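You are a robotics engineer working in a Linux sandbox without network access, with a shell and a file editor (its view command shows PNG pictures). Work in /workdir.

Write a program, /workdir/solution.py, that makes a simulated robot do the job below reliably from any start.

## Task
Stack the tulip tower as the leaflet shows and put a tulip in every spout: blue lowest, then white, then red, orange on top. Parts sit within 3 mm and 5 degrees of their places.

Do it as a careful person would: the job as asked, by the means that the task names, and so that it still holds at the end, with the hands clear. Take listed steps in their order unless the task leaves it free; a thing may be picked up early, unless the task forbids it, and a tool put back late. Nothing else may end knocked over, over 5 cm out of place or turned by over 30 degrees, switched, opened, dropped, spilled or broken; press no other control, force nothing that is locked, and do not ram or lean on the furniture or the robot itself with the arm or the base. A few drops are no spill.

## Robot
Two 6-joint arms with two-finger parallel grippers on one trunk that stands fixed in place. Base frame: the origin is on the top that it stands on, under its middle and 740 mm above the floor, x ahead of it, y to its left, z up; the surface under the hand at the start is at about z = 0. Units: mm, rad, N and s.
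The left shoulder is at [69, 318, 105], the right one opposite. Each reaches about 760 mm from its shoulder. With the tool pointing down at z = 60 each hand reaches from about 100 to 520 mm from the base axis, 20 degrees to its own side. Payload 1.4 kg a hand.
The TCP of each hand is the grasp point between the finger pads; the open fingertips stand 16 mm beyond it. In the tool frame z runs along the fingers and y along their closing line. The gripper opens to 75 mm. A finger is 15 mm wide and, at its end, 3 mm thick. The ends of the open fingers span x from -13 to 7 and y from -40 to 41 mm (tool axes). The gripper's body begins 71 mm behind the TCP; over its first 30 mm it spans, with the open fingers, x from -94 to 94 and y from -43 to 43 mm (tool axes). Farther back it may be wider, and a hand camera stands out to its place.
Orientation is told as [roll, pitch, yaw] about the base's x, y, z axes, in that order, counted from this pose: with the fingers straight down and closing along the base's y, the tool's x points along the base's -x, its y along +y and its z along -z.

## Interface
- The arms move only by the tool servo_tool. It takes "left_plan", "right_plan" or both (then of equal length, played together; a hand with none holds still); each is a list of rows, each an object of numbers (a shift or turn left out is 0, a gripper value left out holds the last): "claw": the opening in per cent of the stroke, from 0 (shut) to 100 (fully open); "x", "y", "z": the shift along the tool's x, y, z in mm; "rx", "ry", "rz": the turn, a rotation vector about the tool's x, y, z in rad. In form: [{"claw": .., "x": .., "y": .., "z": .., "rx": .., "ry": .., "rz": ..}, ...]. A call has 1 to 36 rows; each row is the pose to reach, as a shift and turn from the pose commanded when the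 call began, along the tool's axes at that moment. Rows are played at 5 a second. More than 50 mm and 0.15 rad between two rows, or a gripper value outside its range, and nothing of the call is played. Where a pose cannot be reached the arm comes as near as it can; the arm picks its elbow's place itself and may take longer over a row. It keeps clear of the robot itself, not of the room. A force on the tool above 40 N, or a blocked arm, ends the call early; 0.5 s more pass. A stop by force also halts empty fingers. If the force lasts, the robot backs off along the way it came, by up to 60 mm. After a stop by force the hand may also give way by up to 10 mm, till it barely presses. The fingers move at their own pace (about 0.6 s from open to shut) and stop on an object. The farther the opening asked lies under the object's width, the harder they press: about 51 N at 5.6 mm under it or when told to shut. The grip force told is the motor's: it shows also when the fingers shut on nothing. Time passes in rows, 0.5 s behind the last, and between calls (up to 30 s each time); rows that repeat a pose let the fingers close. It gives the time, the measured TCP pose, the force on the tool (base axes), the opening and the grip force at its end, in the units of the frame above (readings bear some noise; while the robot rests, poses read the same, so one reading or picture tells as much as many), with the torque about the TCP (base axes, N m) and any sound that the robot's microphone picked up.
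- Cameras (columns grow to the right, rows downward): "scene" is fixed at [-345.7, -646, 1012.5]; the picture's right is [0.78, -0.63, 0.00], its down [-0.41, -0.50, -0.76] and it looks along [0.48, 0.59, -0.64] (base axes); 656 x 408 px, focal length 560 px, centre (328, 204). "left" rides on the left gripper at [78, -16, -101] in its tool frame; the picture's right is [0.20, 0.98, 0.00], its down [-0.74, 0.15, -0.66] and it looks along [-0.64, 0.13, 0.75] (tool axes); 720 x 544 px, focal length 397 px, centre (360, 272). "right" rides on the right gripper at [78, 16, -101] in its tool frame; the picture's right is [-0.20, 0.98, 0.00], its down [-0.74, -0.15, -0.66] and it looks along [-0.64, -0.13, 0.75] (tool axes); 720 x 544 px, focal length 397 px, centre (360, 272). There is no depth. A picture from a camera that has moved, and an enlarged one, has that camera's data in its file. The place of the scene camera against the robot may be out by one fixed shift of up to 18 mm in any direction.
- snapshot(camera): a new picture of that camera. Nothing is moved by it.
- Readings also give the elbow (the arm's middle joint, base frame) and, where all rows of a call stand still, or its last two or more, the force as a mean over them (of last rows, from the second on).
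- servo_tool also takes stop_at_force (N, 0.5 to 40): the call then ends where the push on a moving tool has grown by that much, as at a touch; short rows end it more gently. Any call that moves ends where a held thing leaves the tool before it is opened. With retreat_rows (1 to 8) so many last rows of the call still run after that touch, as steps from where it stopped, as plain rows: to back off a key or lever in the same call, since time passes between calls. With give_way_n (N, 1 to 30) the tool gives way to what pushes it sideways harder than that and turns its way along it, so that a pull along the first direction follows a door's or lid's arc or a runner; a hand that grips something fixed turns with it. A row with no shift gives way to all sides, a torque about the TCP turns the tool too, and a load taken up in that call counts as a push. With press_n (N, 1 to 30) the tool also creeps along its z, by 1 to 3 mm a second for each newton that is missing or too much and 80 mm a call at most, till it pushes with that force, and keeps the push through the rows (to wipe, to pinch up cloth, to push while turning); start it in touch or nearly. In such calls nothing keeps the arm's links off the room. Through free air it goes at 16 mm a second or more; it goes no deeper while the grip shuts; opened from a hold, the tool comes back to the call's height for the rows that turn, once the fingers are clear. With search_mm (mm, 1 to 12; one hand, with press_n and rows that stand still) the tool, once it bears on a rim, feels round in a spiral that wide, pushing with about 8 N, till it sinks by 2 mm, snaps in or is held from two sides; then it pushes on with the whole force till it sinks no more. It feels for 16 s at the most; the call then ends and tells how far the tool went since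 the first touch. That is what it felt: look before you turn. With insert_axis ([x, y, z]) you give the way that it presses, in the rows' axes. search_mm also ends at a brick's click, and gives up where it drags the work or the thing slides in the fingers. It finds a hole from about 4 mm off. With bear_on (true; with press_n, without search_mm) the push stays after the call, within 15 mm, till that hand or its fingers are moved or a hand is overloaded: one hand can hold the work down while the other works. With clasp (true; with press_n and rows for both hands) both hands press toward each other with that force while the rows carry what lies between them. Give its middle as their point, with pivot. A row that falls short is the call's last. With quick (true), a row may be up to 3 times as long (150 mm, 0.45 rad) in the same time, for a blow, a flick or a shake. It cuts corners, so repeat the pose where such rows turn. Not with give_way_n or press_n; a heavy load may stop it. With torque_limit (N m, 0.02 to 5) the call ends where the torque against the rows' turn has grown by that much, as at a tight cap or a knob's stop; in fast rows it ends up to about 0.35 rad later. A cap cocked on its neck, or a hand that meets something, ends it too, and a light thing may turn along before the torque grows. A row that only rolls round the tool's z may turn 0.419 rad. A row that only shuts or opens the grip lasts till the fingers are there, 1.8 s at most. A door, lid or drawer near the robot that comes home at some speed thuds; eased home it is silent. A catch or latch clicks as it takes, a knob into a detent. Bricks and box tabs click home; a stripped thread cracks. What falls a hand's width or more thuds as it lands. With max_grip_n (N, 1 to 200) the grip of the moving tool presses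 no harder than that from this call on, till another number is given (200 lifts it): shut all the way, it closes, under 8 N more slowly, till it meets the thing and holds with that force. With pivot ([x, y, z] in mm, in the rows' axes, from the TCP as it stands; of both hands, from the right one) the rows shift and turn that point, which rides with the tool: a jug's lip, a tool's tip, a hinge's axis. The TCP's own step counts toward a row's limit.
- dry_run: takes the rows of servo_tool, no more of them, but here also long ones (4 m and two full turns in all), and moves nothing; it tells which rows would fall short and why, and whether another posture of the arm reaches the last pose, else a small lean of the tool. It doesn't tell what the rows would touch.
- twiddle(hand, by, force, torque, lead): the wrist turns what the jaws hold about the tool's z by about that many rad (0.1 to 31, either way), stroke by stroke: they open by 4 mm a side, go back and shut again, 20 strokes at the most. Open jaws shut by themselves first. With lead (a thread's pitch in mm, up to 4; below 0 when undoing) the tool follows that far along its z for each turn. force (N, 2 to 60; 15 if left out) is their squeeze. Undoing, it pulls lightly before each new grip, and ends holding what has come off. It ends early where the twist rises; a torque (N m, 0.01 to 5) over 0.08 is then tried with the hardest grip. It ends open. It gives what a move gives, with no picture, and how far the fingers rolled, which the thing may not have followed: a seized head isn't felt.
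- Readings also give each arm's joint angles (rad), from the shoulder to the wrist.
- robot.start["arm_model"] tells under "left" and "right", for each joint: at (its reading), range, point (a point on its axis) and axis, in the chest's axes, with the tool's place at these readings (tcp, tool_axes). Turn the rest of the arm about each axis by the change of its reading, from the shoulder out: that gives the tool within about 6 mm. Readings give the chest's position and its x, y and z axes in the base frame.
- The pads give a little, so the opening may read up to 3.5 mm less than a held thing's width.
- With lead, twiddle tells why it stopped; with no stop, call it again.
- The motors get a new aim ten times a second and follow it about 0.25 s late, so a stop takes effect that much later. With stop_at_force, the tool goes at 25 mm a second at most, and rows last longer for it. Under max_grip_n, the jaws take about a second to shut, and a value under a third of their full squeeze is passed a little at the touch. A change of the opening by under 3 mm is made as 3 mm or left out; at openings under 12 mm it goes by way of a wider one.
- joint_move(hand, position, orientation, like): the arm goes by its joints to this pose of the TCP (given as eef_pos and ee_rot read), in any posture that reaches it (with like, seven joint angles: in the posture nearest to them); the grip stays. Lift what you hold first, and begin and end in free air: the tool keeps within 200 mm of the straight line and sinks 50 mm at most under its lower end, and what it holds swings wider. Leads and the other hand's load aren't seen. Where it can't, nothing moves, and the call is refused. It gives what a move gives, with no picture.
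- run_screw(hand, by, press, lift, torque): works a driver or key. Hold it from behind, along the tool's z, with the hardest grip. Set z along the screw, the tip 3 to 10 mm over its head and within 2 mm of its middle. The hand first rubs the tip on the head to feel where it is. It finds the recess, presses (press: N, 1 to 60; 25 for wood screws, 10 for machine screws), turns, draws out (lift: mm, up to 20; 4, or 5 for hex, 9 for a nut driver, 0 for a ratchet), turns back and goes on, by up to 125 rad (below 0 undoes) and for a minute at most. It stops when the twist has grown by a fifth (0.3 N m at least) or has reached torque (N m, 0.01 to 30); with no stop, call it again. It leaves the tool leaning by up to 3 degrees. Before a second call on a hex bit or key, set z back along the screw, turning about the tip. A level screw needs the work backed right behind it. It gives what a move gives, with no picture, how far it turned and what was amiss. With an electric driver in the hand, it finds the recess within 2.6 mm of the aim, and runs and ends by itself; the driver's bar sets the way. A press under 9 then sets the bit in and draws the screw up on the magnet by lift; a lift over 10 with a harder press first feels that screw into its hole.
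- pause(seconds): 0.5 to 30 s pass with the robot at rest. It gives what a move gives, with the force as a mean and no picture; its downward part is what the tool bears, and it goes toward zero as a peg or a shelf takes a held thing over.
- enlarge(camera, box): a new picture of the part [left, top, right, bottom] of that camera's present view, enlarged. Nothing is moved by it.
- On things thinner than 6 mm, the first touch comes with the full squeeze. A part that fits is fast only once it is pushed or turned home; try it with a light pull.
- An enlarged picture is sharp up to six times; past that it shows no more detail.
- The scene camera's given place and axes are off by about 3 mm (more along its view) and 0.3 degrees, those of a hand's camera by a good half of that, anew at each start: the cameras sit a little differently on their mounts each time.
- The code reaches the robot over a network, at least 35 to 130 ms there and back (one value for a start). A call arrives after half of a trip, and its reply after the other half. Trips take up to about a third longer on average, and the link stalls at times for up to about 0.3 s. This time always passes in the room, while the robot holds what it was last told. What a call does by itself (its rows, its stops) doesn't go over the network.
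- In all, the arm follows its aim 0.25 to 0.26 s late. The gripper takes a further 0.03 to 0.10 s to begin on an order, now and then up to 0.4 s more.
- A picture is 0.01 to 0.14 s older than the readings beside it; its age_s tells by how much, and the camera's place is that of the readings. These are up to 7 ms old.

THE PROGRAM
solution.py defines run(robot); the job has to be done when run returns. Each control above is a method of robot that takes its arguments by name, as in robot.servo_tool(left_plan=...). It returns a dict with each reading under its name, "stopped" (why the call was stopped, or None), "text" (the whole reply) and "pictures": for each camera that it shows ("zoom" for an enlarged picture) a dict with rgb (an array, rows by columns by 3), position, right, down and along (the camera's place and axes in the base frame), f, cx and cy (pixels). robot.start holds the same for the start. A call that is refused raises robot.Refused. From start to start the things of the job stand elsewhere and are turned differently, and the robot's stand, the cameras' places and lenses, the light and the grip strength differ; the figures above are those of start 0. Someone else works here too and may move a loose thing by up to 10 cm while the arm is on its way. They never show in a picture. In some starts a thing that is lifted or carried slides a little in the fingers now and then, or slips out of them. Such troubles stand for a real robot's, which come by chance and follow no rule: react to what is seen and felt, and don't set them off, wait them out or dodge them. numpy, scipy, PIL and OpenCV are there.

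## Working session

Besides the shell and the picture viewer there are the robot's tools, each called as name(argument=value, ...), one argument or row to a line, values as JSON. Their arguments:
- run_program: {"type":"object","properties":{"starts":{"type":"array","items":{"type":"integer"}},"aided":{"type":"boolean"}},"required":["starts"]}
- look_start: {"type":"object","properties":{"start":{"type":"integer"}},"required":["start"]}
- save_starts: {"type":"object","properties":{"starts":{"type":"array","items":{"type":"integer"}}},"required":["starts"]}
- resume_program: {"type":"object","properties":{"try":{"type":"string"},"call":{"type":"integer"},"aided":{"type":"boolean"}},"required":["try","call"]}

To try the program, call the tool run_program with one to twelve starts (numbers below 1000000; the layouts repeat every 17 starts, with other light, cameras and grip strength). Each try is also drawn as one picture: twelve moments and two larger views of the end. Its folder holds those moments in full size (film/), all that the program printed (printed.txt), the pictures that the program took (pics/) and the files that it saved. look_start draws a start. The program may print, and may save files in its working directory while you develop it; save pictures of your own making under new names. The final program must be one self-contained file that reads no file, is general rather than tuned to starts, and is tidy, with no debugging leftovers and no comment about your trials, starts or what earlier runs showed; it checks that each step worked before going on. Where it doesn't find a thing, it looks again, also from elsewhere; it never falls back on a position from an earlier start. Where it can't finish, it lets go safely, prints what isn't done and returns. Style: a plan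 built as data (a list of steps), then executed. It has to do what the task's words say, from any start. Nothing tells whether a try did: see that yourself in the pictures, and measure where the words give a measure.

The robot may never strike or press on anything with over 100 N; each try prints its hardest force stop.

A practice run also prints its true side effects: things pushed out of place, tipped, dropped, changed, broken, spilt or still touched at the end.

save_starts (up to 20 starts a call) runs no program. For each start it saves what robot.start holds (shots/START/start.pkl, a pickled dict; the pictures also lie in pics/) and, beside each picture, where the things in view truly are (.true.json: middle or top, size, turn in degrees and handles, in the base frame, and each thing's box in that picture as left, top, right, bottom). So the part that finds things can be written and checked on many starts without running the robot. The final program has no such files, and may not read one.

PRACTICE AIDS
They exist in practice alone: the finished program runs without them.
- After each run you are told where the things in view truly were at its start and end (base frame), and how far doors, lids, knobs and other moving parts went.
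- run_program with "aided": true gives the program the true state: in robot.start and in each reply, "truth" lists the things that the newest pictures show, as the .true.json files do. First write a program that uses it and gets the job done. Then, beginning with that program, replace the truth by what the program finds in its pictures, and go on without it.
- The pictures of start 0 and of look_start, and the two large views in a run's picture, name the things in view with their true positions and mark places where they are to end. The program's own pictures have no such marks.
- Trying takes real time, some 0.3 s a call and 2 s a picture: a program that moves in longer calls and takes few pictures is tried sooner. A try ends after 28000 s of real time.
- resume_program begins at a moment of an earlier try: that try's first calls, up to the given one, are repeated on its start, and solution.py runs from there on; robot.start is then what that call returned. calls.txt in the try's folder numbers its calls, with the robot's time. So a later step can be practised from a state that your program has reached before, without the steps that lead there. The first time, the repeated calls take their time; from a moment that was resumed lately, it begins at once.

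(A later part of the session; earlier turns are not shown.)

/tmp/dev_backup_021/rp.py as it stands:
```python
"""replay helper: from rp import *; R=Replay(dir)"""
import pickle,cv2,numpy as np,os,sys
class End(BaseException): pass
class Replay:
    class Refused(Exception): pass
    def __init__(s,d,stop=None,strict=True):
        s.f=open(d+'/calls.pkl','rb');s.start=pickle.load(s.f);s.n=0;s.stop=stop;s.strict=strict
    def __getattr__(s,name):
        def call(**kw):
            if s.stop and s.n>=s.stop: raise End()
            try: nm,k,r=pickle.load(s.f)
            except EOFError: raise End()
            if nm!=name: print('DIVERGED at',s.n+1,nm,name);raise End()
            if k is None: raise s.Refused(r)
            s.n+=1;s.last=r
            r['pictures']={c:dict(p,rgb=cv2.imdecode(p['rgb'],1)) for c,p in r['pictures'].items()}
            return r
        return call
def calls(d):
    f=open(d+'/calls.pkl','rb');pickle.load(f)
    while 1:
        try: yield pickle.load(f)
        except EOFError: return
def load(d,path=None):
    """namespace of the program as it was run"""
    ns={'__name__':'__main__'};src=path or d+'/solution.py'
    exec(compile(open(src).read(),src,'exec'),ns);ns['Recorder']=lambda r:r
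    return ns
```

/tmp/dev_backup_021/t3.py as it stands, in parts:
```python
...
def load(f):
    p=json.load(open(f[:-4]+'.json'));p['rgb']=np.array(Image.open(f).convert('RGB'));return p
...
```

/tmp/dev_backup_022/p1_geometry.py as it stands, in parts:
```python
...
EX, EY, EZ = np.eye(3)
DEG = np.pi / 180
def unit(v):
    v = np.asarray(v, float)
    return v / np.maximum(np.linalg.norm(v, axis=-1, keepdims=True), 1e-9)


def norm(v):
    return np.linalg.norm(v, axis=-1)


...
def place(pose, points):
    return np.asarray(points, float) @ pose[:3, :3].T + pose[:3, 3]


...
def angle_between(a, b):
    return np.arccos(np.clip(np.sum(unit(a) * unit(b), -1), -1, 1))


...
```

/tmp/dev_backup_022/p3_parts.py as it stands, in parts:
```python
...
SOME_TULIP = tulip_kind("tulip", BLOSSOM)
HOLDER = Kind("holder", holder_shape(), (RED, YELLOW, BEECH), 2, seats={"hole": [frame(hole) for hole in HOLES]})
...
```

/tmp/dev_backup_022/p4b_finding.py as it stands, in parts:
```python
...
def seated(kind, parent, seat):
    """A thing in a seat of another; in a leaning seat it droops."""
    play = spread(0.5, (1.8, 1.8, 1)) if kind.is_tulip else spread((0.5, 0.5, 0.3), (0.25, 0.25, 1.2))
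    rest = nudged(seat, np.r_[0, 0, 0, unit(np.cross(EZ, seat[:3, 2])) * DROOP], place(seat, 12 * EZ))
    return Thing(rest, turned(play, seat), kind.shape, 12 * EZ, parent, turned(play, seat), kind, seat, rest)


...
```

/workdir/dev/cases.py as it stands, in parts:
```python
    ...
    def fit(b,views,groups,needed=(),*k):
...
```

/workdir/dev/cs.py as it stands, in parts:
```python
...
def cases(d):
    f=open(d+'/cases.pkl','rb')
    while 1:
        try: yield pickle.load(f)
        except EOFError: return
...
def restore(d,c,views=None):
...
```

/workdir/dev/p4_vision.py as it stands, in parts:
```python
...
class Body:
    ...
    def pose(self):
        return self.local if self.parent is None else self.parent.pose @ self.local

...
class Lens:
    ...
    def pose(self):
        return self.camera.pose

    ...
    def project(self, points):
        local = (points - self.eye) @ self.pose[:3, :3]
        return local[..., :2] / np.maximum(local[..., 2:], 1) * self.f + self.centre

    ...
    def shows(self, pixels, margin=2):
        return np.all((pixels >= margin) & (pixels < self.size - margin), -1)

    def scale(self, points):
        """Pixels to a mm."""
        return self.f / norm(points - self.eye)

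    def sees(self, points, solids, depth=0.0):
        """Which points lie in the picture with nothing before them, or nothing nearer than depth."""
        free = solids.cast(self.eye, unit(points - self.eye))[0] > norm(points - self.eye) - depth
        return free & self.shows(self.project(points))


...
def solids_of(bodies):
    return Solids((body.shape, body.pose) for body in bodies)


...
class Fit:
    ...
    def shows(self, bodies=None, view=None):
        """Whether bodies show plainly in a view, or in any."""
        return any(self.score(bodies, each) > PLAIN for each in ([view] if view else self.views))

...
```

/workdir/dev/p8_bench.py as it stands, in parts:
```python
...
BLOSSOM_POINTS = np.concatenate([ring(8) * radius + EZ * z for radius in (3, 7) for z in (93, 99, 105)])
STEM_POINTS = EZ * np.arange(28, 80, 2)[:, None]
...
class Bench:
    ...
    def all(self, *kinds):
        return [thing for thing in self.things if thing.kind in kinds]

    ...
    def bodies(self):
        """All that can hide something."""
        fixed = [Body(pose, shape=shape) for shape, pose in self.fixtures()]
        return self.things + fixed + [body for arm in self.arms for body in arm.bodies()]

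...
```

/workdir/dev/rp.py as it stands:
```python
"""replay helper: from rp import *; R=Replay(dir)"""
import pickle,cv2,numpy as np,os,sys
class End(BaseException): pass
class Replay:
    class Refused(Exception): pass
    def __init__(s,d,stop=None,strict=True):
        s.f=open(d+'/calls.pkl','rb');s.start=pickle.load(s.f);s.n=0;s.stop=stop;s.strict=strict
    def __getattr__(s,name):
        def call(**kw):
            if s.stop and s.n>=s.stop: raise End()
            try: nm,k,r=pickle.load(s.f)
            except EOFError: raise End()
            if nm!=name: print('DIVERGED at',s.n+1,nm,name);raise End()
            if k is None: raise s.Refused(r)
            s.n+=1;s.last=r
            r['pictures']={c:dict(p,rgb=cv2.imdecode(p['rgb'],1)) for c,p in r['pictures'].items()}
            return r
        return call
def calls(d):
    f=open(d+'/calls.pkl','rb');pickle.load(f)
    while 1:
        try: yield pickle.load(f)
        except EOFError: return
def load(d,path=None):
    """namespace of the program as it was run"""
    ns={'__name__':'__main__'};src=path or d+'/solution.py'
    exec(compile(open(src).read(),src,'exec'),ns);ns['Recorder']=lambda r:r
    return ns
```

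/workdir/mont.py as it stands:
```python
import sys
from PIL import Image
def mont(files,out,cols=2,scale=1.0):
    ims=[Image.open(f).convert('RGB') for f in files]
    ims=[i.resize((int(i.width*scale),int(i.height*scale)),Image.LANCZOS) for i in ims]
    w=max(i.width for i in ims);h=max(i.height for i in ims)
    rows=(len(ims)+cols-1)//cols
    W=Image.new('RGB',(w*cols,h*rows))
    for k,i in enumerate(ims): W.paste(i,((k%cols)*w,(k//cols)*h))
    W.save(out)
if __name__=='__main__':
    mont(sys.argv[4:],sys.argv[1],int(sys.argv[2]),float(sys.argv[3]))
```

View /tmp/m.png

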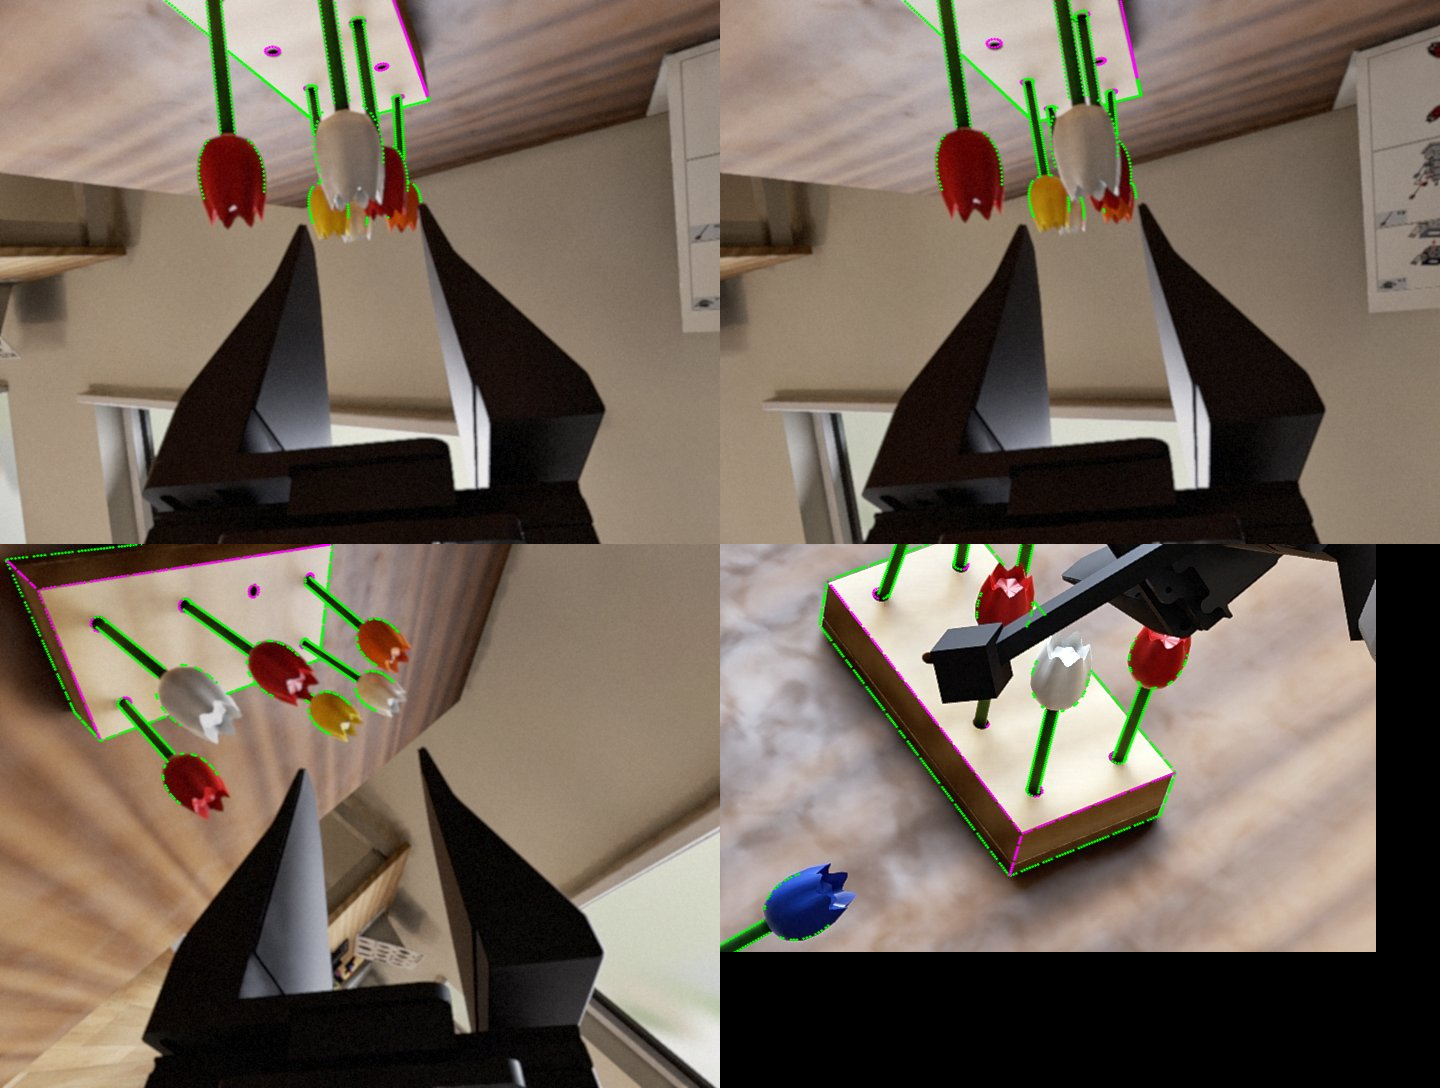

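```bash
cd /workdir/runs/023_start14/fits; python -c "
from PIL import Image
a=Image.open('084_right.jpg').crop((170,0,450,250)).resize((1120,1000),Image.LANCZOS); a.save('/tmp/m.png')"; cd /workdir/dev; cat cases.py cs.py f3.py; cat z_dev.py | tail -30 | head -5; ls
```

```text
"""python cases.py rundir... : replay and dump every top-level fit as plain data -> rundir/cases.pkl"""
import sys,os,pickle; sys.path.insert(0,'/workdir/dev'); os.makedirs('/tmp/rp',exist_ok=True)
from rp import *
import io,contextlib
for d in [os.path.abspath(x) for x in sys.argv[1:]]:
    cwd=os.getcwd();os.chdir('/tmp/rp')
    ns=load(d);ns['DRAW']=False;R=Replay(d);B=ns['Bench'];old=B.fit;depth=[0];out=open(d+'/cases.pkl','wb')
    V=ns['View'];vi=V.__init__
    def init(s,name,picture,camera): vi(s,name,picture,camera);s.picture=picture
    V.__init__=init
    def fit(b,views,groups,needed=(),*k):
        if depth[0]: return old(b,views,groups,needed,*k)
        th=b.things;tools=[a.tool for a in b.arms]
        par=lambda t:None if t.parent is None else ('t',th.index(t.parent)) if t.parent in th else ('a',tools.index(t.parent))
        f=sys._getframe(1);names=[]
        while f: names.append(f.f_code.co_name);f=f.f_back
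        c=dict(k=int(repr(ns['_count'])[6:-1]),n=R.n,stack=names[:5],things=[(t.kind.name,t.local,t.doubt,t.pivot,par(t),t.seat,t.play) for t in th],
            arms=[(a.errors,a.doubt,a.motors,a.way,a.gap,th.index(a.load) if a.load else None) for a in b.arms],scene=b.scene.camera.local,
            views=[(v.name,dict(v.picture,rgb=cv2.imencode('.png',v.picture['rgb'])[1])) for v in views],groups=[[th.index(t) for t in g] for g in groups],needed=[th.index(t) for t in needed])
        c=pickle.loads(pickle.dumps(c))
        depth[0]=1
        try: r=old(b,views,groups,needed,*k)
        finally: depth[0]=0
        c['ok']=r is not None;pickle.dump(c,out);return r
    B.fit=fit
    with contextlib.redirect_stdout(io.StringIO()):
        try: ns['run'](R)
        except End: print('END',file=sys.stderr)
    out.close();os.chdir(cwd)
from dv import *
KINDS = {k.name: k for k in CHINA + list(TULIPS.values()) + [SOME_TULIP, HOLDER, LEAFLET]}
def cases(d):
    f=open(d+'/cases.pkl','rb')
    while 1:
        try: yield pickle.load(f)
        except EOFError: return
_b={}
def restore(d,c,views=None):
    if d not in _b:
        class R: start=pickle.load(open(d+'/calls.pkl','rb'))
        _b[d]=Bench(R)
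    b=_b[d];b.rng=np.random.default_rng(0);b.missing={};b.scene.camera.local=c['scene']
    b.things=[Thing(l,D,KINDS[n].shape,pv,None,pl,KINDS[n],s,None if s is None else seated(KINDS[n],None,s).rest) for n,l,D,pv,p,s,pl in c['things']]
    for t,row in zip(b.things,c['things']):
        p=row[4];t.parent=p and (b.things[p[1]] if p[0]=='t' else b.arms[p[1]].tool)
    b.leaflet=(b.all(LEAFLET) or [None])[0]
    for a,(e,D,m,w,g,l) in zip(b.arms,c['arms']): a.errors,a.doubt,a.motors,a.way,a.gap=e,D,m,w,g;a.aim=m;a.load=None if l is None else b.things[l];a.predict()
    cam=lambda n:Body(np.eye(4),spread(2,0.03),pivot=np.zeros(3),parent=b.scene.camera) if n=='scene' else next(a.camera for a in b.arms if a.name==n)
    if views is None: views=[View(n,dict(p,rgb=cv2.imdecode(p['rgb'],1)),cam(n)) for n,p in c['views']]
    else:
        for v in views: v.camera=cam(v.name)
    return b,views,[[b.things[i] for i in g] for g in c['groups']],[b.things[i] for i in c['needed']]
def case(d,k): return next(c for c in cases(d) if c['k']==k)
from cs import *
import sys
made=[];init=Fit.__init__;imp=Fit.improve
def spy(f,*a): f.n=0;init(f,*a);f.s0=f.score();made.append(f)
def spy2(f,s): f.n+=1;imp(f,s)
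Fit.__init__=spy;Fit.improve=spy2
chis=[];learn=Arm.learn
def lspy(a):
    st=offset(a.links[6],a.tool.local,a.links[6,:3,3]);chis.append(st@np.linalg.inv(a.effects@a.doubt@a.effects.T)@st);learn(a)
Arm.learn=lspy
for d in sys.argv[2:]:
    n=w=0;T=0;chis.clear()
    for c in cases(d):
        if c['k']%int(sys.argv[1]): continue
        b,views,groups,needed=restore(d,c);b.surveyed=True;made.clear();t=time.process_time()
        r=b.fit(views,groups,needed);T+=time.process_time()-t;n+=1;f=made[0];w+=f.n>0
        low=[(x.kind.name[:5],v.name[0],'%.2f/%d'%(f.score(b.group(x),v),f.tally(b.group(x),v)[0])) for v in views for x in b.things if x.parent is None and f.tally(b.group(x),v)[0]>45 and f.score(b.group(x),v)<.3]
        if (r is not None)!=c['ok'] or len(made)>1 or f.score()>f.s0+.01 or low:
            print(d[-11:],c['k'],c['stack'][0:2],'old',c['ok'],'new',r is not None,[v.name[0] for v in r.views] if r else '','%.2f>%.2f'%(f.s0,f.score()),' '.join('%s:%.2f,%.2f'%(v.name[0],f.score(None,v),f.dissent(v)) for v in views),low,flush=True)
    print(d[-11:],'n',n,'wide',w,'%.1fs'%(T/n),'chi',np.percentile(chis,[50,80,95,100]),flush=True)
    spy.spy = init, improve
    def tell(f, tag=''):
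        sc = lambda b=None, v=None: '%.2f/%d' % (f.tally(b, v)[2] / (f.tally(b, v)[0] + 8), f.tally(b, v)[0])
        txt = ' '.join(v.name[0] + ':' + sc(None, v) for v in views)
        txt += ' | ' + ' '.join(b.kind.name[:5] + ':' + sc([b]) for g in groups for b in g if b in needed or f.denies([b]))
acc.py
acc2.py
acc3.py
cal0.py
cal1.py
cal2.py
cal3.py
cal4.py
cases.py
cs.py
drv.py
drv2.py
drv3.py
dv.py
ed.py
err0.pkl
err1.py
err17.pkl
err2.py
err3.py
f1.py
f2.py
f3.py
f4.py
f5.py
g1.py
g2.py
g3.py
g4.py
g5.py
g6.py
g7.py
h1.py
h2.py
h3.py
k1.py
k2.py
kin0.py
mk.sh
p1_geometry.py
p2_shapes.py
p3_parts.py
p4_vision.py
p4b_finding.py
p5_kinematics.py
p6_arm.py
p7_paths.py
p8_bench.py
p9_grasps.py
p9b_handling.py
p9c_plan.py
par.pkl
pl.py
rp.py
s1.py
t1.py
t10.py
t11.py
t12.py
t13.py
t14.py
t2.py
t3.py
t4.py
t5.py
t6.py
t7.py
t8.py
t9.py
w.py
x1.py
x2.py
x3.py
x4.py
x5.py
z_dev.py
```

View /tmp/m.png

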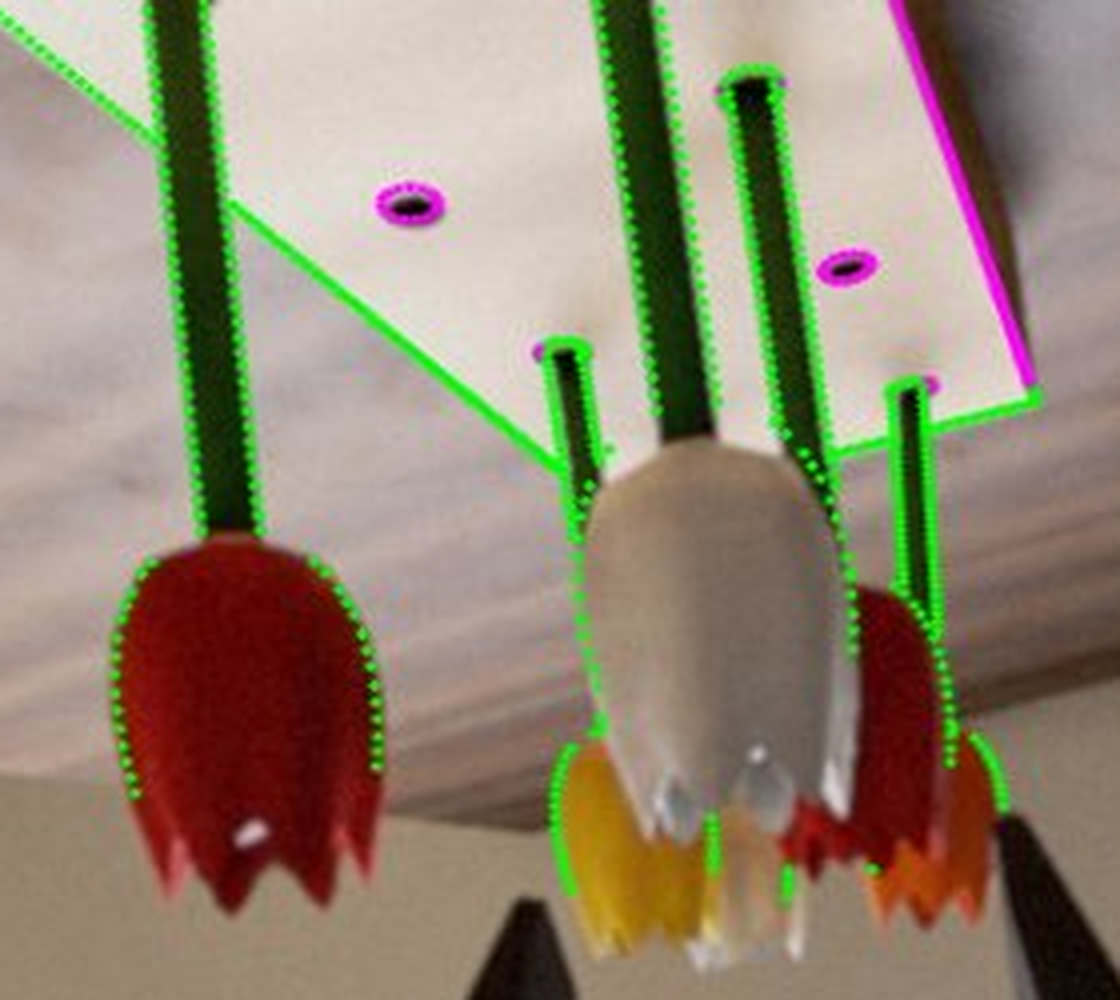

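```bash
cd /workdir/dev; export OMP_NUM_THREADS=1 OPENBLAS_NUM_THREADS=1; (python cases.py ../runs/023_start14 ../runs/023_start24 ../runs/023_start12 > /tmp/c1.log 2>&1 &) ; (python cases.py ../runs/023_start15 ../runs/023_start18 ../runs/023_start39 > /tmp/c2.log 2>&1 &); cd ../runs/023_start15; sed -n 1,31p dev.log | cut -c1-220; sed -n 216,262p dev.log | cut -c1-220
```

```text
  recognise scene [660. 390.] 0.46 ('leaflet', array([590.1, 302.1,  -2. ]), 0) 0.2s
  recognise scene [240. 465.] 0.69 ('holder', array([206.1, 482. ,  -0. ]), 0) 0.9s
  recognise scene [420.  30.] 0.42 ('holder', array([404.5,  59. ,  -0. ]), 0) 0.5s
  recognise scene [404.7  59.1] 0.41 ('holder', array([404.8,  58.2,  -0. ]), 0) 0.5s
  recognise scene [450. -60.] 0.43 ('holder', array([403.9,  61. ,  -0.1]), 0) 0.5s
  recognise scene [404.1  61.1] 0.43 ('holder', array([404.8,  58.3,  -0. ]), 0) 0.5s
  recognise scene [345.  90.] 0.45 ('holder', array([406.5,  57.6,  -0. ]), 0) 0.5s
  recognise scene [406.6  57.7] 0.43 ('holder', array([404.8,  58.3,  -0. ]), 0) 0.5s
  recognise scene [435. 390.] 0.76 ('medium tier', array([430.8, 400.6,  -0. ]), 0) 1.7s
  recognise scene [300. 285.] 0.64 ('plinth', array([332.5, 258. ,  -0. ]), 0) 1.3s
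  recognise scene [195. 255.] 0.66 ('small tier', array([198.7, 277.8,  -0. ]), 0) 0.9s
  recognise scene [225. 105.] 0.53 ('spire', array([213.6,  80.4,  -0.1]), 0) 0.6s
  recognise scene [ 150. -165.] 0.02 ('large tier', array([ 175.1, -158.4,   -0.1]), 0) 0.4s
  recognise scene [ 210. -105.] 0.70 ('large tier', array([218.6, -86.1,  -0. ]), 0) 0.7s
  fit 0 call 25 l:0.76/425 |  | l [-1.9 -5.1 -0.1] [ 0.4 -0.4 -1.3] 0.3s 
  fit 1 call 28 l:0.78/176 |  | l [ 6.1 -0.2 -4.5] [ 0.3 -1.1  0. ] 0.3s 
  fit 2 call 31 l:0.83/627 |  0.4s 
  fit 3 call 34 r:0.47/629 | holde:0.40/73 tulip:0.30/85 tulip:0.24/53 | r [-18.1 -16.7  -9.6] [-0.8 -4.  -1.6] 0.4s 
  fit 3 call 34 r:0.75/581 |  | r [ 2.1 -8.9 -8.8] [-2.7  2.  -1.8] 1.1s WIDER
  fit 4 call 37 r:0.79/579 |  | r [3.2 4.9 3.1] [ 0.3  0.2 -0.2] 0.3s 
  fit 5 call 40 r:0.65/561 | tulip:0.18/50 | r [-6.1 -1.  -2.2] [-0.5  0.2  0.3] 0.5s 
  fit 6 call 44 l:0.52/237 | tulip:0.19/52 tulip:0.29/57 0.2s 
  fit 6 call 44 l:0.58/218 | tulip:0.20/50 0.9s WIDER
  fit 7 call 45 l:0.59/214 s:0.70/428 | holde:0.77/134 tulip:0.16/134 0.5s 
  fit 8 call 48 l:0.86/564 |  0.2s 
  fit 9 call 49 l:0.85/563 s:0.85/793 | holde:0.74/134 0.5s 
  fit 10 call 52 l:0.83/452 |  0.3s 
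  fit 11 call 53 l:0.82/468 s:0.79/469 | holde:0.72/133 0.6s 
  fit 12 call 56 l:0.75/392 |  0.3s 
  fit 13 call 57 l:0.74/395 s:0.82/652 | holde:0.71/108 0.5s 
ITEM large tier left 20 0+0 plinth call 57 cpu 47 real 166
ITEM red tulip right 30 0+0 small tier call 521 cpu 211 real 1648
  fit 111 call 526 r:0.81/733 | holde:0.74/56 0.4s 
  fit 112 call 528 r:0.83/634 | holde:0.74/61 0.4s 
  fit 113 call 535 r:0.79/571 l:0.78/557 s:0.83/635 | small:0.74/132 red t:0.88/299 | red t [-0.4 -0.9  0.7] [-0.6  1.2  0.2] | small [-0.2  0.3 -0.1] [0.1 0.1 1.6] 1.2s 
   misfit [ 1.8 50.9  1.6]
  fit 114 call 539 r:0.77/585 l:0.77/585 s:0.83/639 | small:0.71/130 red t:0.87/315 | small [-0.1  0.3 -0.1] [0.  0.  1.2] 1.2s 
   misfit [ 1.9 36.1  0.3]
   stage [ 1.2 17.1  0.1]
  fit 115 call 546 r:0.76/577 l:0.78/514 s:0.82/589 | small:0.72/146 red t:0.85/197 | small [ 0.1  0.3 -0.2] [ 0.  -0.   1.1] 1.3s 
   misfit [ 0.3 -0.4  0.3]
  fit 116 call 551 r:0.75/518 l:0.77/500 s:0.81/553 | red t:0.81/187 1.2s 
   after True [ 0.9 -0.3  4.1]
  fit 117 call 554 l:0.85/208 |  0.1s 
  fit 118 call 555 l:0.85/208 s:0.75/204 | holde:0.82/356 0.3s 
  fit 119 call 558 l:0.82/252 |  0.1s 
  fit 120 call 559 l:0.81/251 s:0.82/268 | holde:0.79/267 0.3s 
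  fit 121 call 562 l:0.80/518 |  0.6s 
  fit 122 call 563 l:0.80/478 s:0.82/768 | holde:0.66/76 1.0s 
TROUBLE 563 a red tulip is missing
ITEM red tulip left 60 3+3 small tier call 563 cpu 229 real 1788
  fit 123 call 569 l:0.83/142 | holde:0.00/0 0.1s 
  fit 124 call 571 l:0.82/316 | holde:0.71/70 | holde [-0.4  0.9 -0. ] [ 0.  -0.   0.1] 0.2s 
  fit 125 call 579 l:0.78/99 r:0.77/659 s:0.83/841 | small:0.73/98 red t:0.86/324 | red t [0.4 0.2 0.2] [-0.   0.9  0.1] | small [ 0.2  0.3 -0.1] [ 0.  -0.1  1.3] 1.1s 
   misfit [ 2.9 50.2  1.5]
  fit 126 call 583 l:0.74/104 r:0.78/645 s:0.83/841 | small:0.75/98 red t:0.87/320 | small [ 0.2  0.2 -0.1] [ 0.  -0.1  1.3] 1.1s 
   misfit [ 4.8 34.4  0.5]
  fit 127 call 592 l:0.77/105 r:0.77/646 s:0.83/840 | small:0.75/98 red t:0.86/321 | small [ 0.1  0.3 -0.1] [ 0.1 -0.1  1.3] 1.2s 
   misfit [ 0.3 35.5  0.4]
   stage [ 1.5 16.8  0.4]
  fit 128 call 597 l:0.77/229 r:0.77/604 s:0.83/796 | small:0.75/98 red t:0.85/229 | red t [-0.2  0.1  0.8] [-0.  -0.2  0.1] | small [ 0.2  0.2 -0.1] [ 0.  -0.   1.2] 1.2s 
   misfit [ 1.3 -0.   0.5]
  fit 129 call 602 l:0.74/101 r:0.77/553 s:0.83/750 | red t:0.80/184 1.1s 
   after True [0.5 0.2 3.7]
  fit 130 call 605 l:0.79/299 |  0.1s 
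  fit 131 call 606 l:0.79/299 s:0.76/218 | holde:0.79/449 0.3s 
  fit 132 call 609 l:0.79/499 |  0.6s 
  fit 133 call 610 l:0.79/497 s:0.82/802 | holde:0.66/77 1.0s 
TROUBLE 610 a orange tulip is missing
  fit 134 call 613 l:0.79/299 |  0.1s 
  fit 135 call 614 l:0.79/299 s:0.76/217 | holde:0.79/450 0.3s 
  fit 136 call 617 l:0.78/525 |  0.6s 
  fit 137 call 618 l:0.79/501 s:0.81/802 | holde:0.67/76 1.2s 
TROUBLE 618 a orange tulip is missing
  fit 138 call 621 l:0.79/299 |  0.1s 
  fit 139 call 622 l:0.79/299 s:0.76/217 | holde:0.79/449 0.4s 
  fit 140 call 625 l:0.78/561 |  0.6s 
  fit 141 call 626 l:0.78/521 s:0.81/801 | holde:0.67/76 1.1s 
```

```bash
cd /workdir/runs/023_start15/fits; python /workdir/mont.py /tmp/m.png 2 1.0 013_left.jpg 013_scene.jpg 133_left.jpg 133_scene.jpg; cd /workdir/dev; cat w.py; python w.py ../runs/023_start15/world.pkl 2>&1 | tail -40
```

```text
from dv import *
KINDS = {k.name: k for k in CHINA + list(TULIPS.values()) + [SOME_TULIP, HOLDER, LEAFLET]}
def world(d):
    s=int(d.split('start')[1])
    class R: start=pickle.load(open(d+'/calls.pkl','rb'))
    b=Bench(R);W=pickle.load(open(d+'/world.pkl','rb'));b.missing={}
    for name,pose,par,seat in W['things']:
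        b.things.append(standing(KINDS[name],pose) if par is None else None)
    for k,(name,pose,par,seat) in enumerate(W['things']):
        if par is not None:
            P=b.things[par];seat=min(sum(P.kind.seats.values(),[]),key=lambda s:abs(s-seat).sum());b.things[k]=seated(KINDS[name],P,seat)
    b.leaflet=b.all(LEAFLET)[0];b.scene.camera.local=W['scene'][0]
    for a,(e,D,m,w) in zip(b.arms,W['arms']): a.errors,a.doubt,a.motors,a.way=e,D,m,w;a.aim=m;a.predict()
    return b
```

View /tmp/m.png

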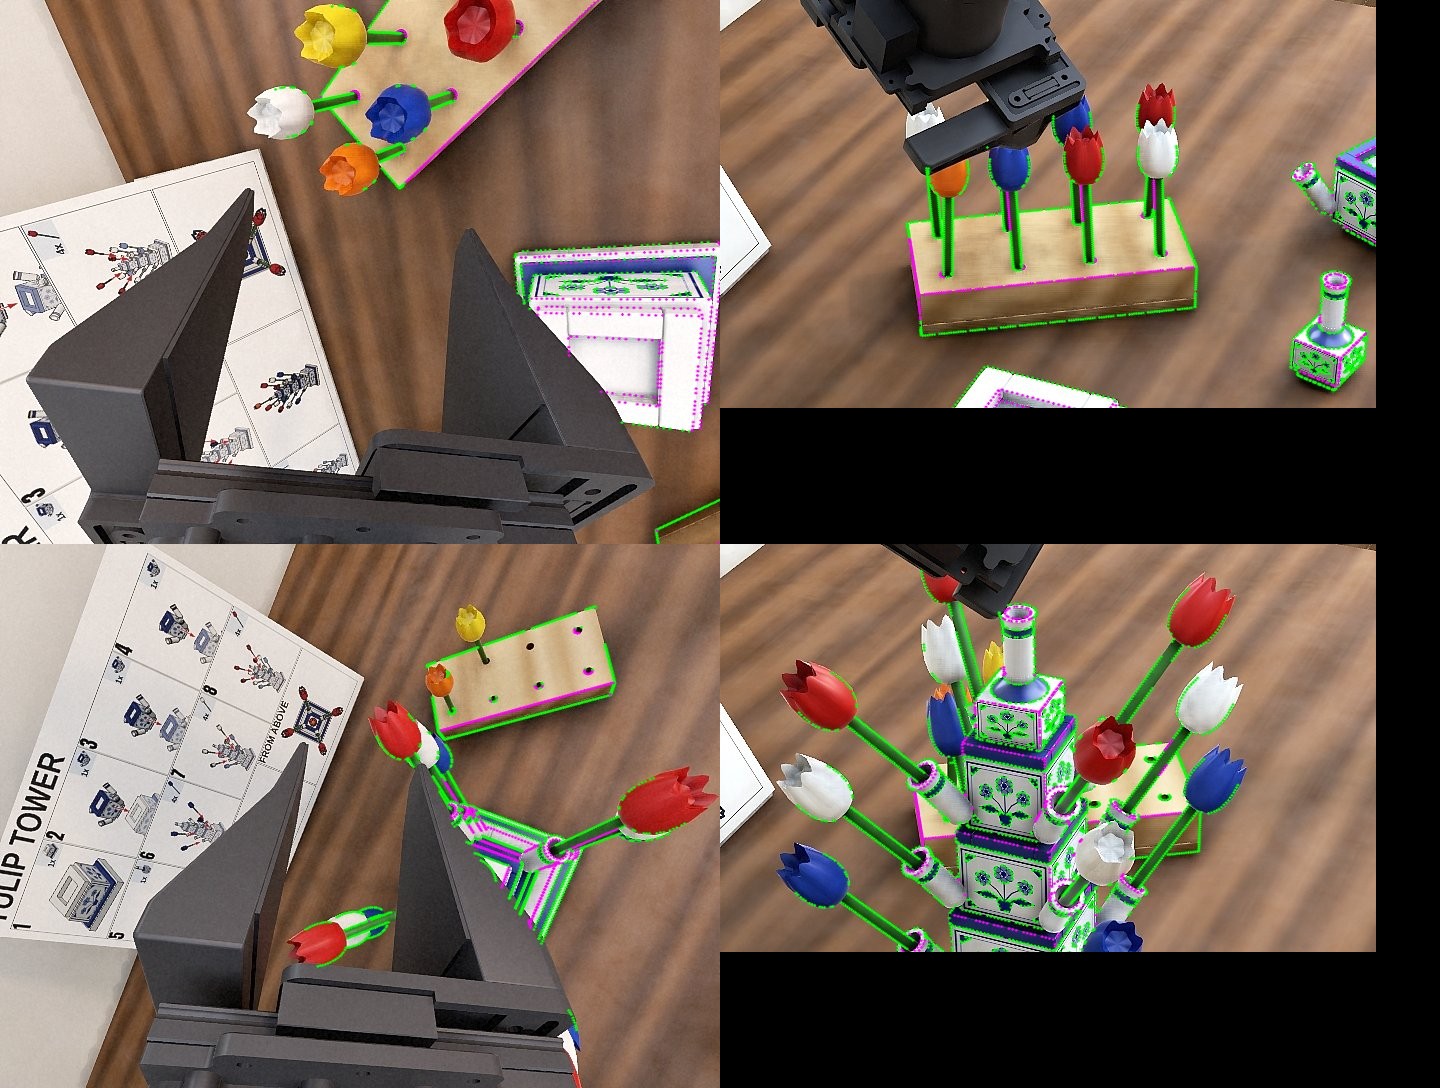

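```bash
cd /workdir/dev; python -c "
import pickle,numpy as np
for f in ('world','end'):
  W=pickle.load(open('../runs/023_start15/%s.pkl'%f,'rb'))
  print([(n,p[:3,3].round().astype(int).tolist()) for n,p,_,_ in W['things'] if 'tulip' in n])
"; cat k2.py; cat /tmp/c1.log /tmp/c2.log; ls -la ../runs/023*/cases.pkl
```

```text
[('blue tulip', [215, 442, 8]), ('white tulip', [178, 470, 9]), ('white tulip', [279, 451, 8]), ('red tulip', [243, 479, 8]), ('yellow tulip', [206, 507, 9]), ('blue tulip', [169, 535, 9]), ('white tulip', [341, 24, 9]), ('red tulip', [380, 49, 9]), ('blue tulip', [419, 73, 8]), ('orange tulip', [458, 98, 8]), ('red tulip', [366, -14, 9]), ('blue tulip', [404, 10, 8]), ('yellow tulip', [444, 34, 8]), ('white tulip', [483, 59, 8])]
[('red tulip', [362, 272, 173]), ('red tulip', [317, 223, 173]), ('red tulip', [315, 270, 172]), ('red tulip', [363, 226, 173]), ('white tulip', [311, 274, 122]), ('white tulip', [367, 220, 123]), ('white tulip', [313, 219, 123]), ('white tulip', [366, 275, 122]), ('blue tulip', [309, 215, 73]), ('blue tulip', [372, 216, 73]), ('blue tulip', [308, 277, 72]), ('blue tulip', [370, 279, 73]), ('yellow tulip', [206, 507, 8]), ('yellow tulip', [446, 35, 8])]
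import pickle,numpy as np
np.set_printoptions(precision=2,suppress=True,linewidth=200)
R=pickle.load(open('/tmp/k1a.pkl','rb'))+pickle.load(open('/tmp/k1b.pkl','rb'))
q=[0,1,5,25,50,75,95,99,100]
for name in ('blu','whi','red','ora','yel','tul'):
    g=[r[5] for r in R if r[3]==name and r[4]>=10];print(name,'stem',len(g),np.percentile(g,q))
    V=np.array([r[7] for r in R if r[3]==name and r[6]>24]);i=('blu','whi','red','ora','yel','tul').index(name)
    if i<5: print('   own',len(V),np.percentile(V[:,i],q),'other',np.percentile(np.delete(V,i,1).max(1),q),'wrong',[v for v in V if v.argmax()!=i][:6])
    else: print('   max',np.percentile(V.max(1),q))
-rw-r--r-- 1 agent agent       0 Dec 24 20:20 ../runs/023_start14/cases.pkl
-rw-r--r-- 1 agent agent 2122180 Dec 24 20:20 ../runs/023_start15/cases.pkl
```

```bash
cd /workdir/dev; cat k1.py; cd /workdir/runs/023_start15/fits; python /workdir/mont.py /tmp/m.png 2 1.0 009_left.jpg 009_scene.jpg 007_left.jpg 007_scene.jpg
```

```text
"""presence and colour statistics for holder holes"""
from cs import *
import sys
STEM=EZ*np.arange(28,80,2)[:,None];P=np.array([*TULIPS,BLACK]);R=[]
for d in sys.argv[2:]:
    for c in cases(d):
        if c['k']<10 or not c['ok'] or c['stack'][1] not in('sight','inspect','read_holder') and c['k']%4: continue
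        if any(t[0]=='tulip' for t in c['things']): continue
        b,views,groups,needed=restore(d,c);b.surveyed=True
        r=b.fit(views,groups,needed)
        if not r: continue
        W=Worker(b);ghost=[seated(SOME_TULIP,h,p.seat) for h in b.all(HOLDER) for p in [Place(h,s) for s in HOLDER.seats['hole'] if not any(t.parent is h and norm(t.local[:3,3]-s[:3,3])<10 for t in b.things)]]
        real=[t for t in b.things if t.kind.is_tulip and t.parent in b.all(HOLDER)]
        solids=solids_of(b.bodies()+ghost)
        for v in r.views:
            for t in real+ghost:
                if not r.shows([t.parent],v): continue
                pts=place(t.pose,BLOSSOM_POINTS);votes=v.paint_at(P[:,None],v.project(pts[v.sees(pts,solids,20)]));votes=votes[:-1,(votes[-1]<.5)|(votes[:-1].max(0)>.5)]
                pts=place(t.pose,STEM);g=v.paint_at(GREEN,v.project(pts[v.sees(pts,solids,9)]))
                R.append((d[-7:],c['k'],v.name,t.kind.name[:3],len(g),g.mean() if len(g) else 0,votes.shape[1],votes.mean(1) if votes.size else np.zeros(5),v.scale(t.centre)))
pickle.dump(R,open(sys.argv[1],'wb'))
```

View /tmp/m.png

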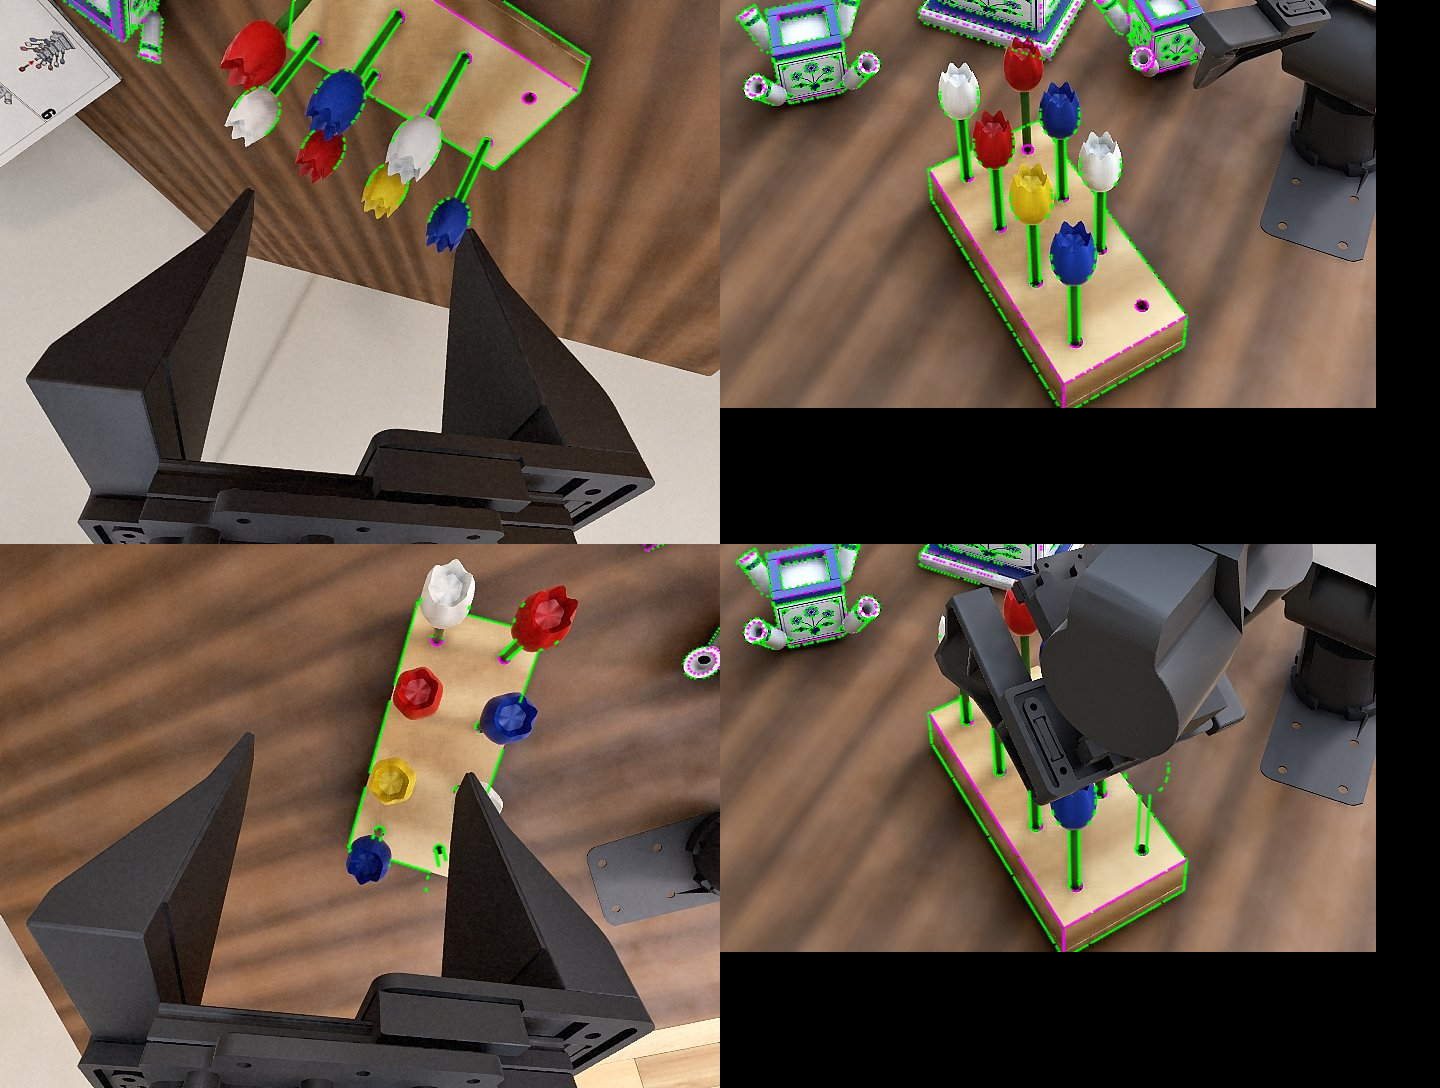

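```bash
sleep 420; cat /tmp/c1.log /tmp/c2.log; ls -la /workdir/runs/02*/cases.pkl; ps aux | grep cases.py | head
```

```text
-rw-r--r-- 1 agent agent  51436728 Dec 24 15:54 /workdir/runs/020_start1/cases.pkl
-rw-r--r-- 1 agent agent  50671080 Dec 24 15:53 /workdir/runs/020_start22/cases.pkl
-rw-r--r-- 1 agent agent 176250130 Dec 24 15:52 /workdir/runs/020_start6/cases.pkl
-rw-r--r-- 1 agent agent 176175077 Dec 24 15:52 /workdir/runs/020_start8/cases.pkl
-rw-r--r-- 1 agent agent  15862749 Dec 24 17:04 /workdir/runs/021_start0/cases.pkl
-rw-r--r-- 1 agent agent 148013794 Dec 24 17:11 /workdir/runs/021_start2/cases.pkl
-rw-r--r-- 1 agent agent 141617749 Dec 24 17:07 /workdir/runs/021_start27/cases.pkl
-rw-r--r-- 1 agent agent 153493410 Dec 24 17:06 /workdir/runs/021_start3/cases.pkl
-rw-r--r-- 1 agent agent 199649930 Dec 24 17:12 /workdir/runs/021_start7/cases.pkl
-rw-r--r-- 1 agent agent 162806213 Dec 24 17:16 /workdir/runs/021_start9/cases.pkl
-rw-r--r-- 1 agent agent 172802108 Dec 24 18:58 /workdir/runs/022_start0/cases.pkl
-rw-r--r-- 1 agent agent 166003220 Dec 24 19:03 /workdir/runs/022_start27/cases.pkl
-rw-r--r-- 1 agent agent 167938529 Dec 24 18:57 /workdir/runs/022_start28/cases.pkl
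-rw-r--r-- 1 agent agent 173480520 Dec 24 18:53 /workdir/runs/022_start38/cases.pkl
-rw-r--r-- 1 agent agent 176470784 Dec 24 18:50 /workdir/runs/022_start47/cases.pkl
-rw-r--r-- 1 agent agent 259634223 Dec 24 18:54 /workdir/runs/022_start67/cases.pkl
-rw-r--r-- 1 agent agent 113867607 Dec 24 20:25 /workdir/runs/023_start14/cases.pkl
-rw-r--r-- 1 agent agent 202229107 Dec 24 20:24 /workdir/runs/023_start15/cases.pkl
-rw-r--r-- 1 agent agent 126814607 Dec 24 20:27 /workdir/runs/023_start18/cases.pkl
-rw-r--r-- 1 agent agent  94330328 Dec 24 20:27 /workdir/runs/023_start24/cases.pkl
agent     8212  0.0  0.0   4324  2652 ?        S    20:27   0:00 grep cases.py
```

```bash
cd /workdir/dev; cat > k3.py <<'E'
"""raw stem colours for holder holes"""
from cs import *
import sys
R=[]
for d in sys.argv[2:]:
    for c in cases(d):
        if c['k']<8 or not c['ok'] or c['stack'][1] not in('sight','inspect','read_holder') and c['stack'][0]!='read_holder' and c['k']%9: continue
        if any(t[0]=='tulip' for t in c['things']): continue
        b,views,groups,needed=restore(d,c);b.surveyed=True
        r=b.fit(views,groups,needed,[])
        if not r: continue
        real=[t for t in b.things if t.kind.is_tulip and t.parent in b.all(HOLDER)]
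        allt=[]
        for h in b.all(HOLDER):
            for s in HOLDER.seats['hole']:
                k=[t.kind.name[:3] for t in real if t.parent is h and norm(t.local[:3,3]-s[:3,3])<10]
                allt.append((seated(SOME_TULIP,h,s),k[0] if k else 'non'))
        solids=solids_of([x for x in b.bodies() if x not in real]+[t for t,_ in allt])
        for v in r.views:
            rgb=cv2.GaussianBlur(v.rgb,(0,0),0.8)
            def at(p):
                x,y=np.moveaxis(np.clip(np.rint(v.project(p)).astype(int),0,v.size-1),-1,0);return rgb[y,x]
            for t,name in allt:
                if not r.shows([t.parent],v): continue
                pts=place(t.pose,STEM_POINTS);pts=pts[v.sees(pts,solids,9)]
                side=unit(np.cross(t.pose[:3,2],t.centre-v.eye))
                S=at(pts[:,None]+side*np.arange(-7,7.1,1)[:,None])
                bp=place(t.pose,BLOSSOM_POINTS);B=at(bp[v.sees(bp,solids,20)])
                R.append((d.split('/')[-1],c['k'],v.name,name,t.pose[:3,3],S,B,v.scale(t.centre),angle_between(EZ,v.eye-t.centre)/DEG))
pickle.dump(R,open(sys.argv[1],'wb'))
E
sleep 330; ps aux | grep cases.py | wc -l
```

```text
2
```

```bash
cd /workdir/dev; export OMP_NUM_THREADS=1 OPENBLAS_NUM_THREADS=1; sleep 60; (python k3.py /tmp/k3a.pkl ../runs/023_start{14,15,18,24,39,12} ../runs/020_start{6,8} > /tmp/k3a.log 2>&1 &); python k3.py /tmp/k3b.pkl ../runs/022_start{0,27,28,38,47,67} ../runs/021_start{2,3,7,9} 2>&1 | tail; cat /tmp/k3a.log; ls -la /tmp/k3*
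```

```text
-rw-r--r-- 1 agent agent        0 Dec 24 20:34 /tmp/k3a.log
-rw-r--r-- 1 agent agent  7321041 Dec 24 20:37 /tmp/k3a.pkl
-rw-r--r-- 1 agent agent 10037824 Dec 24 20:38 /tmp/k3b.pkl
```

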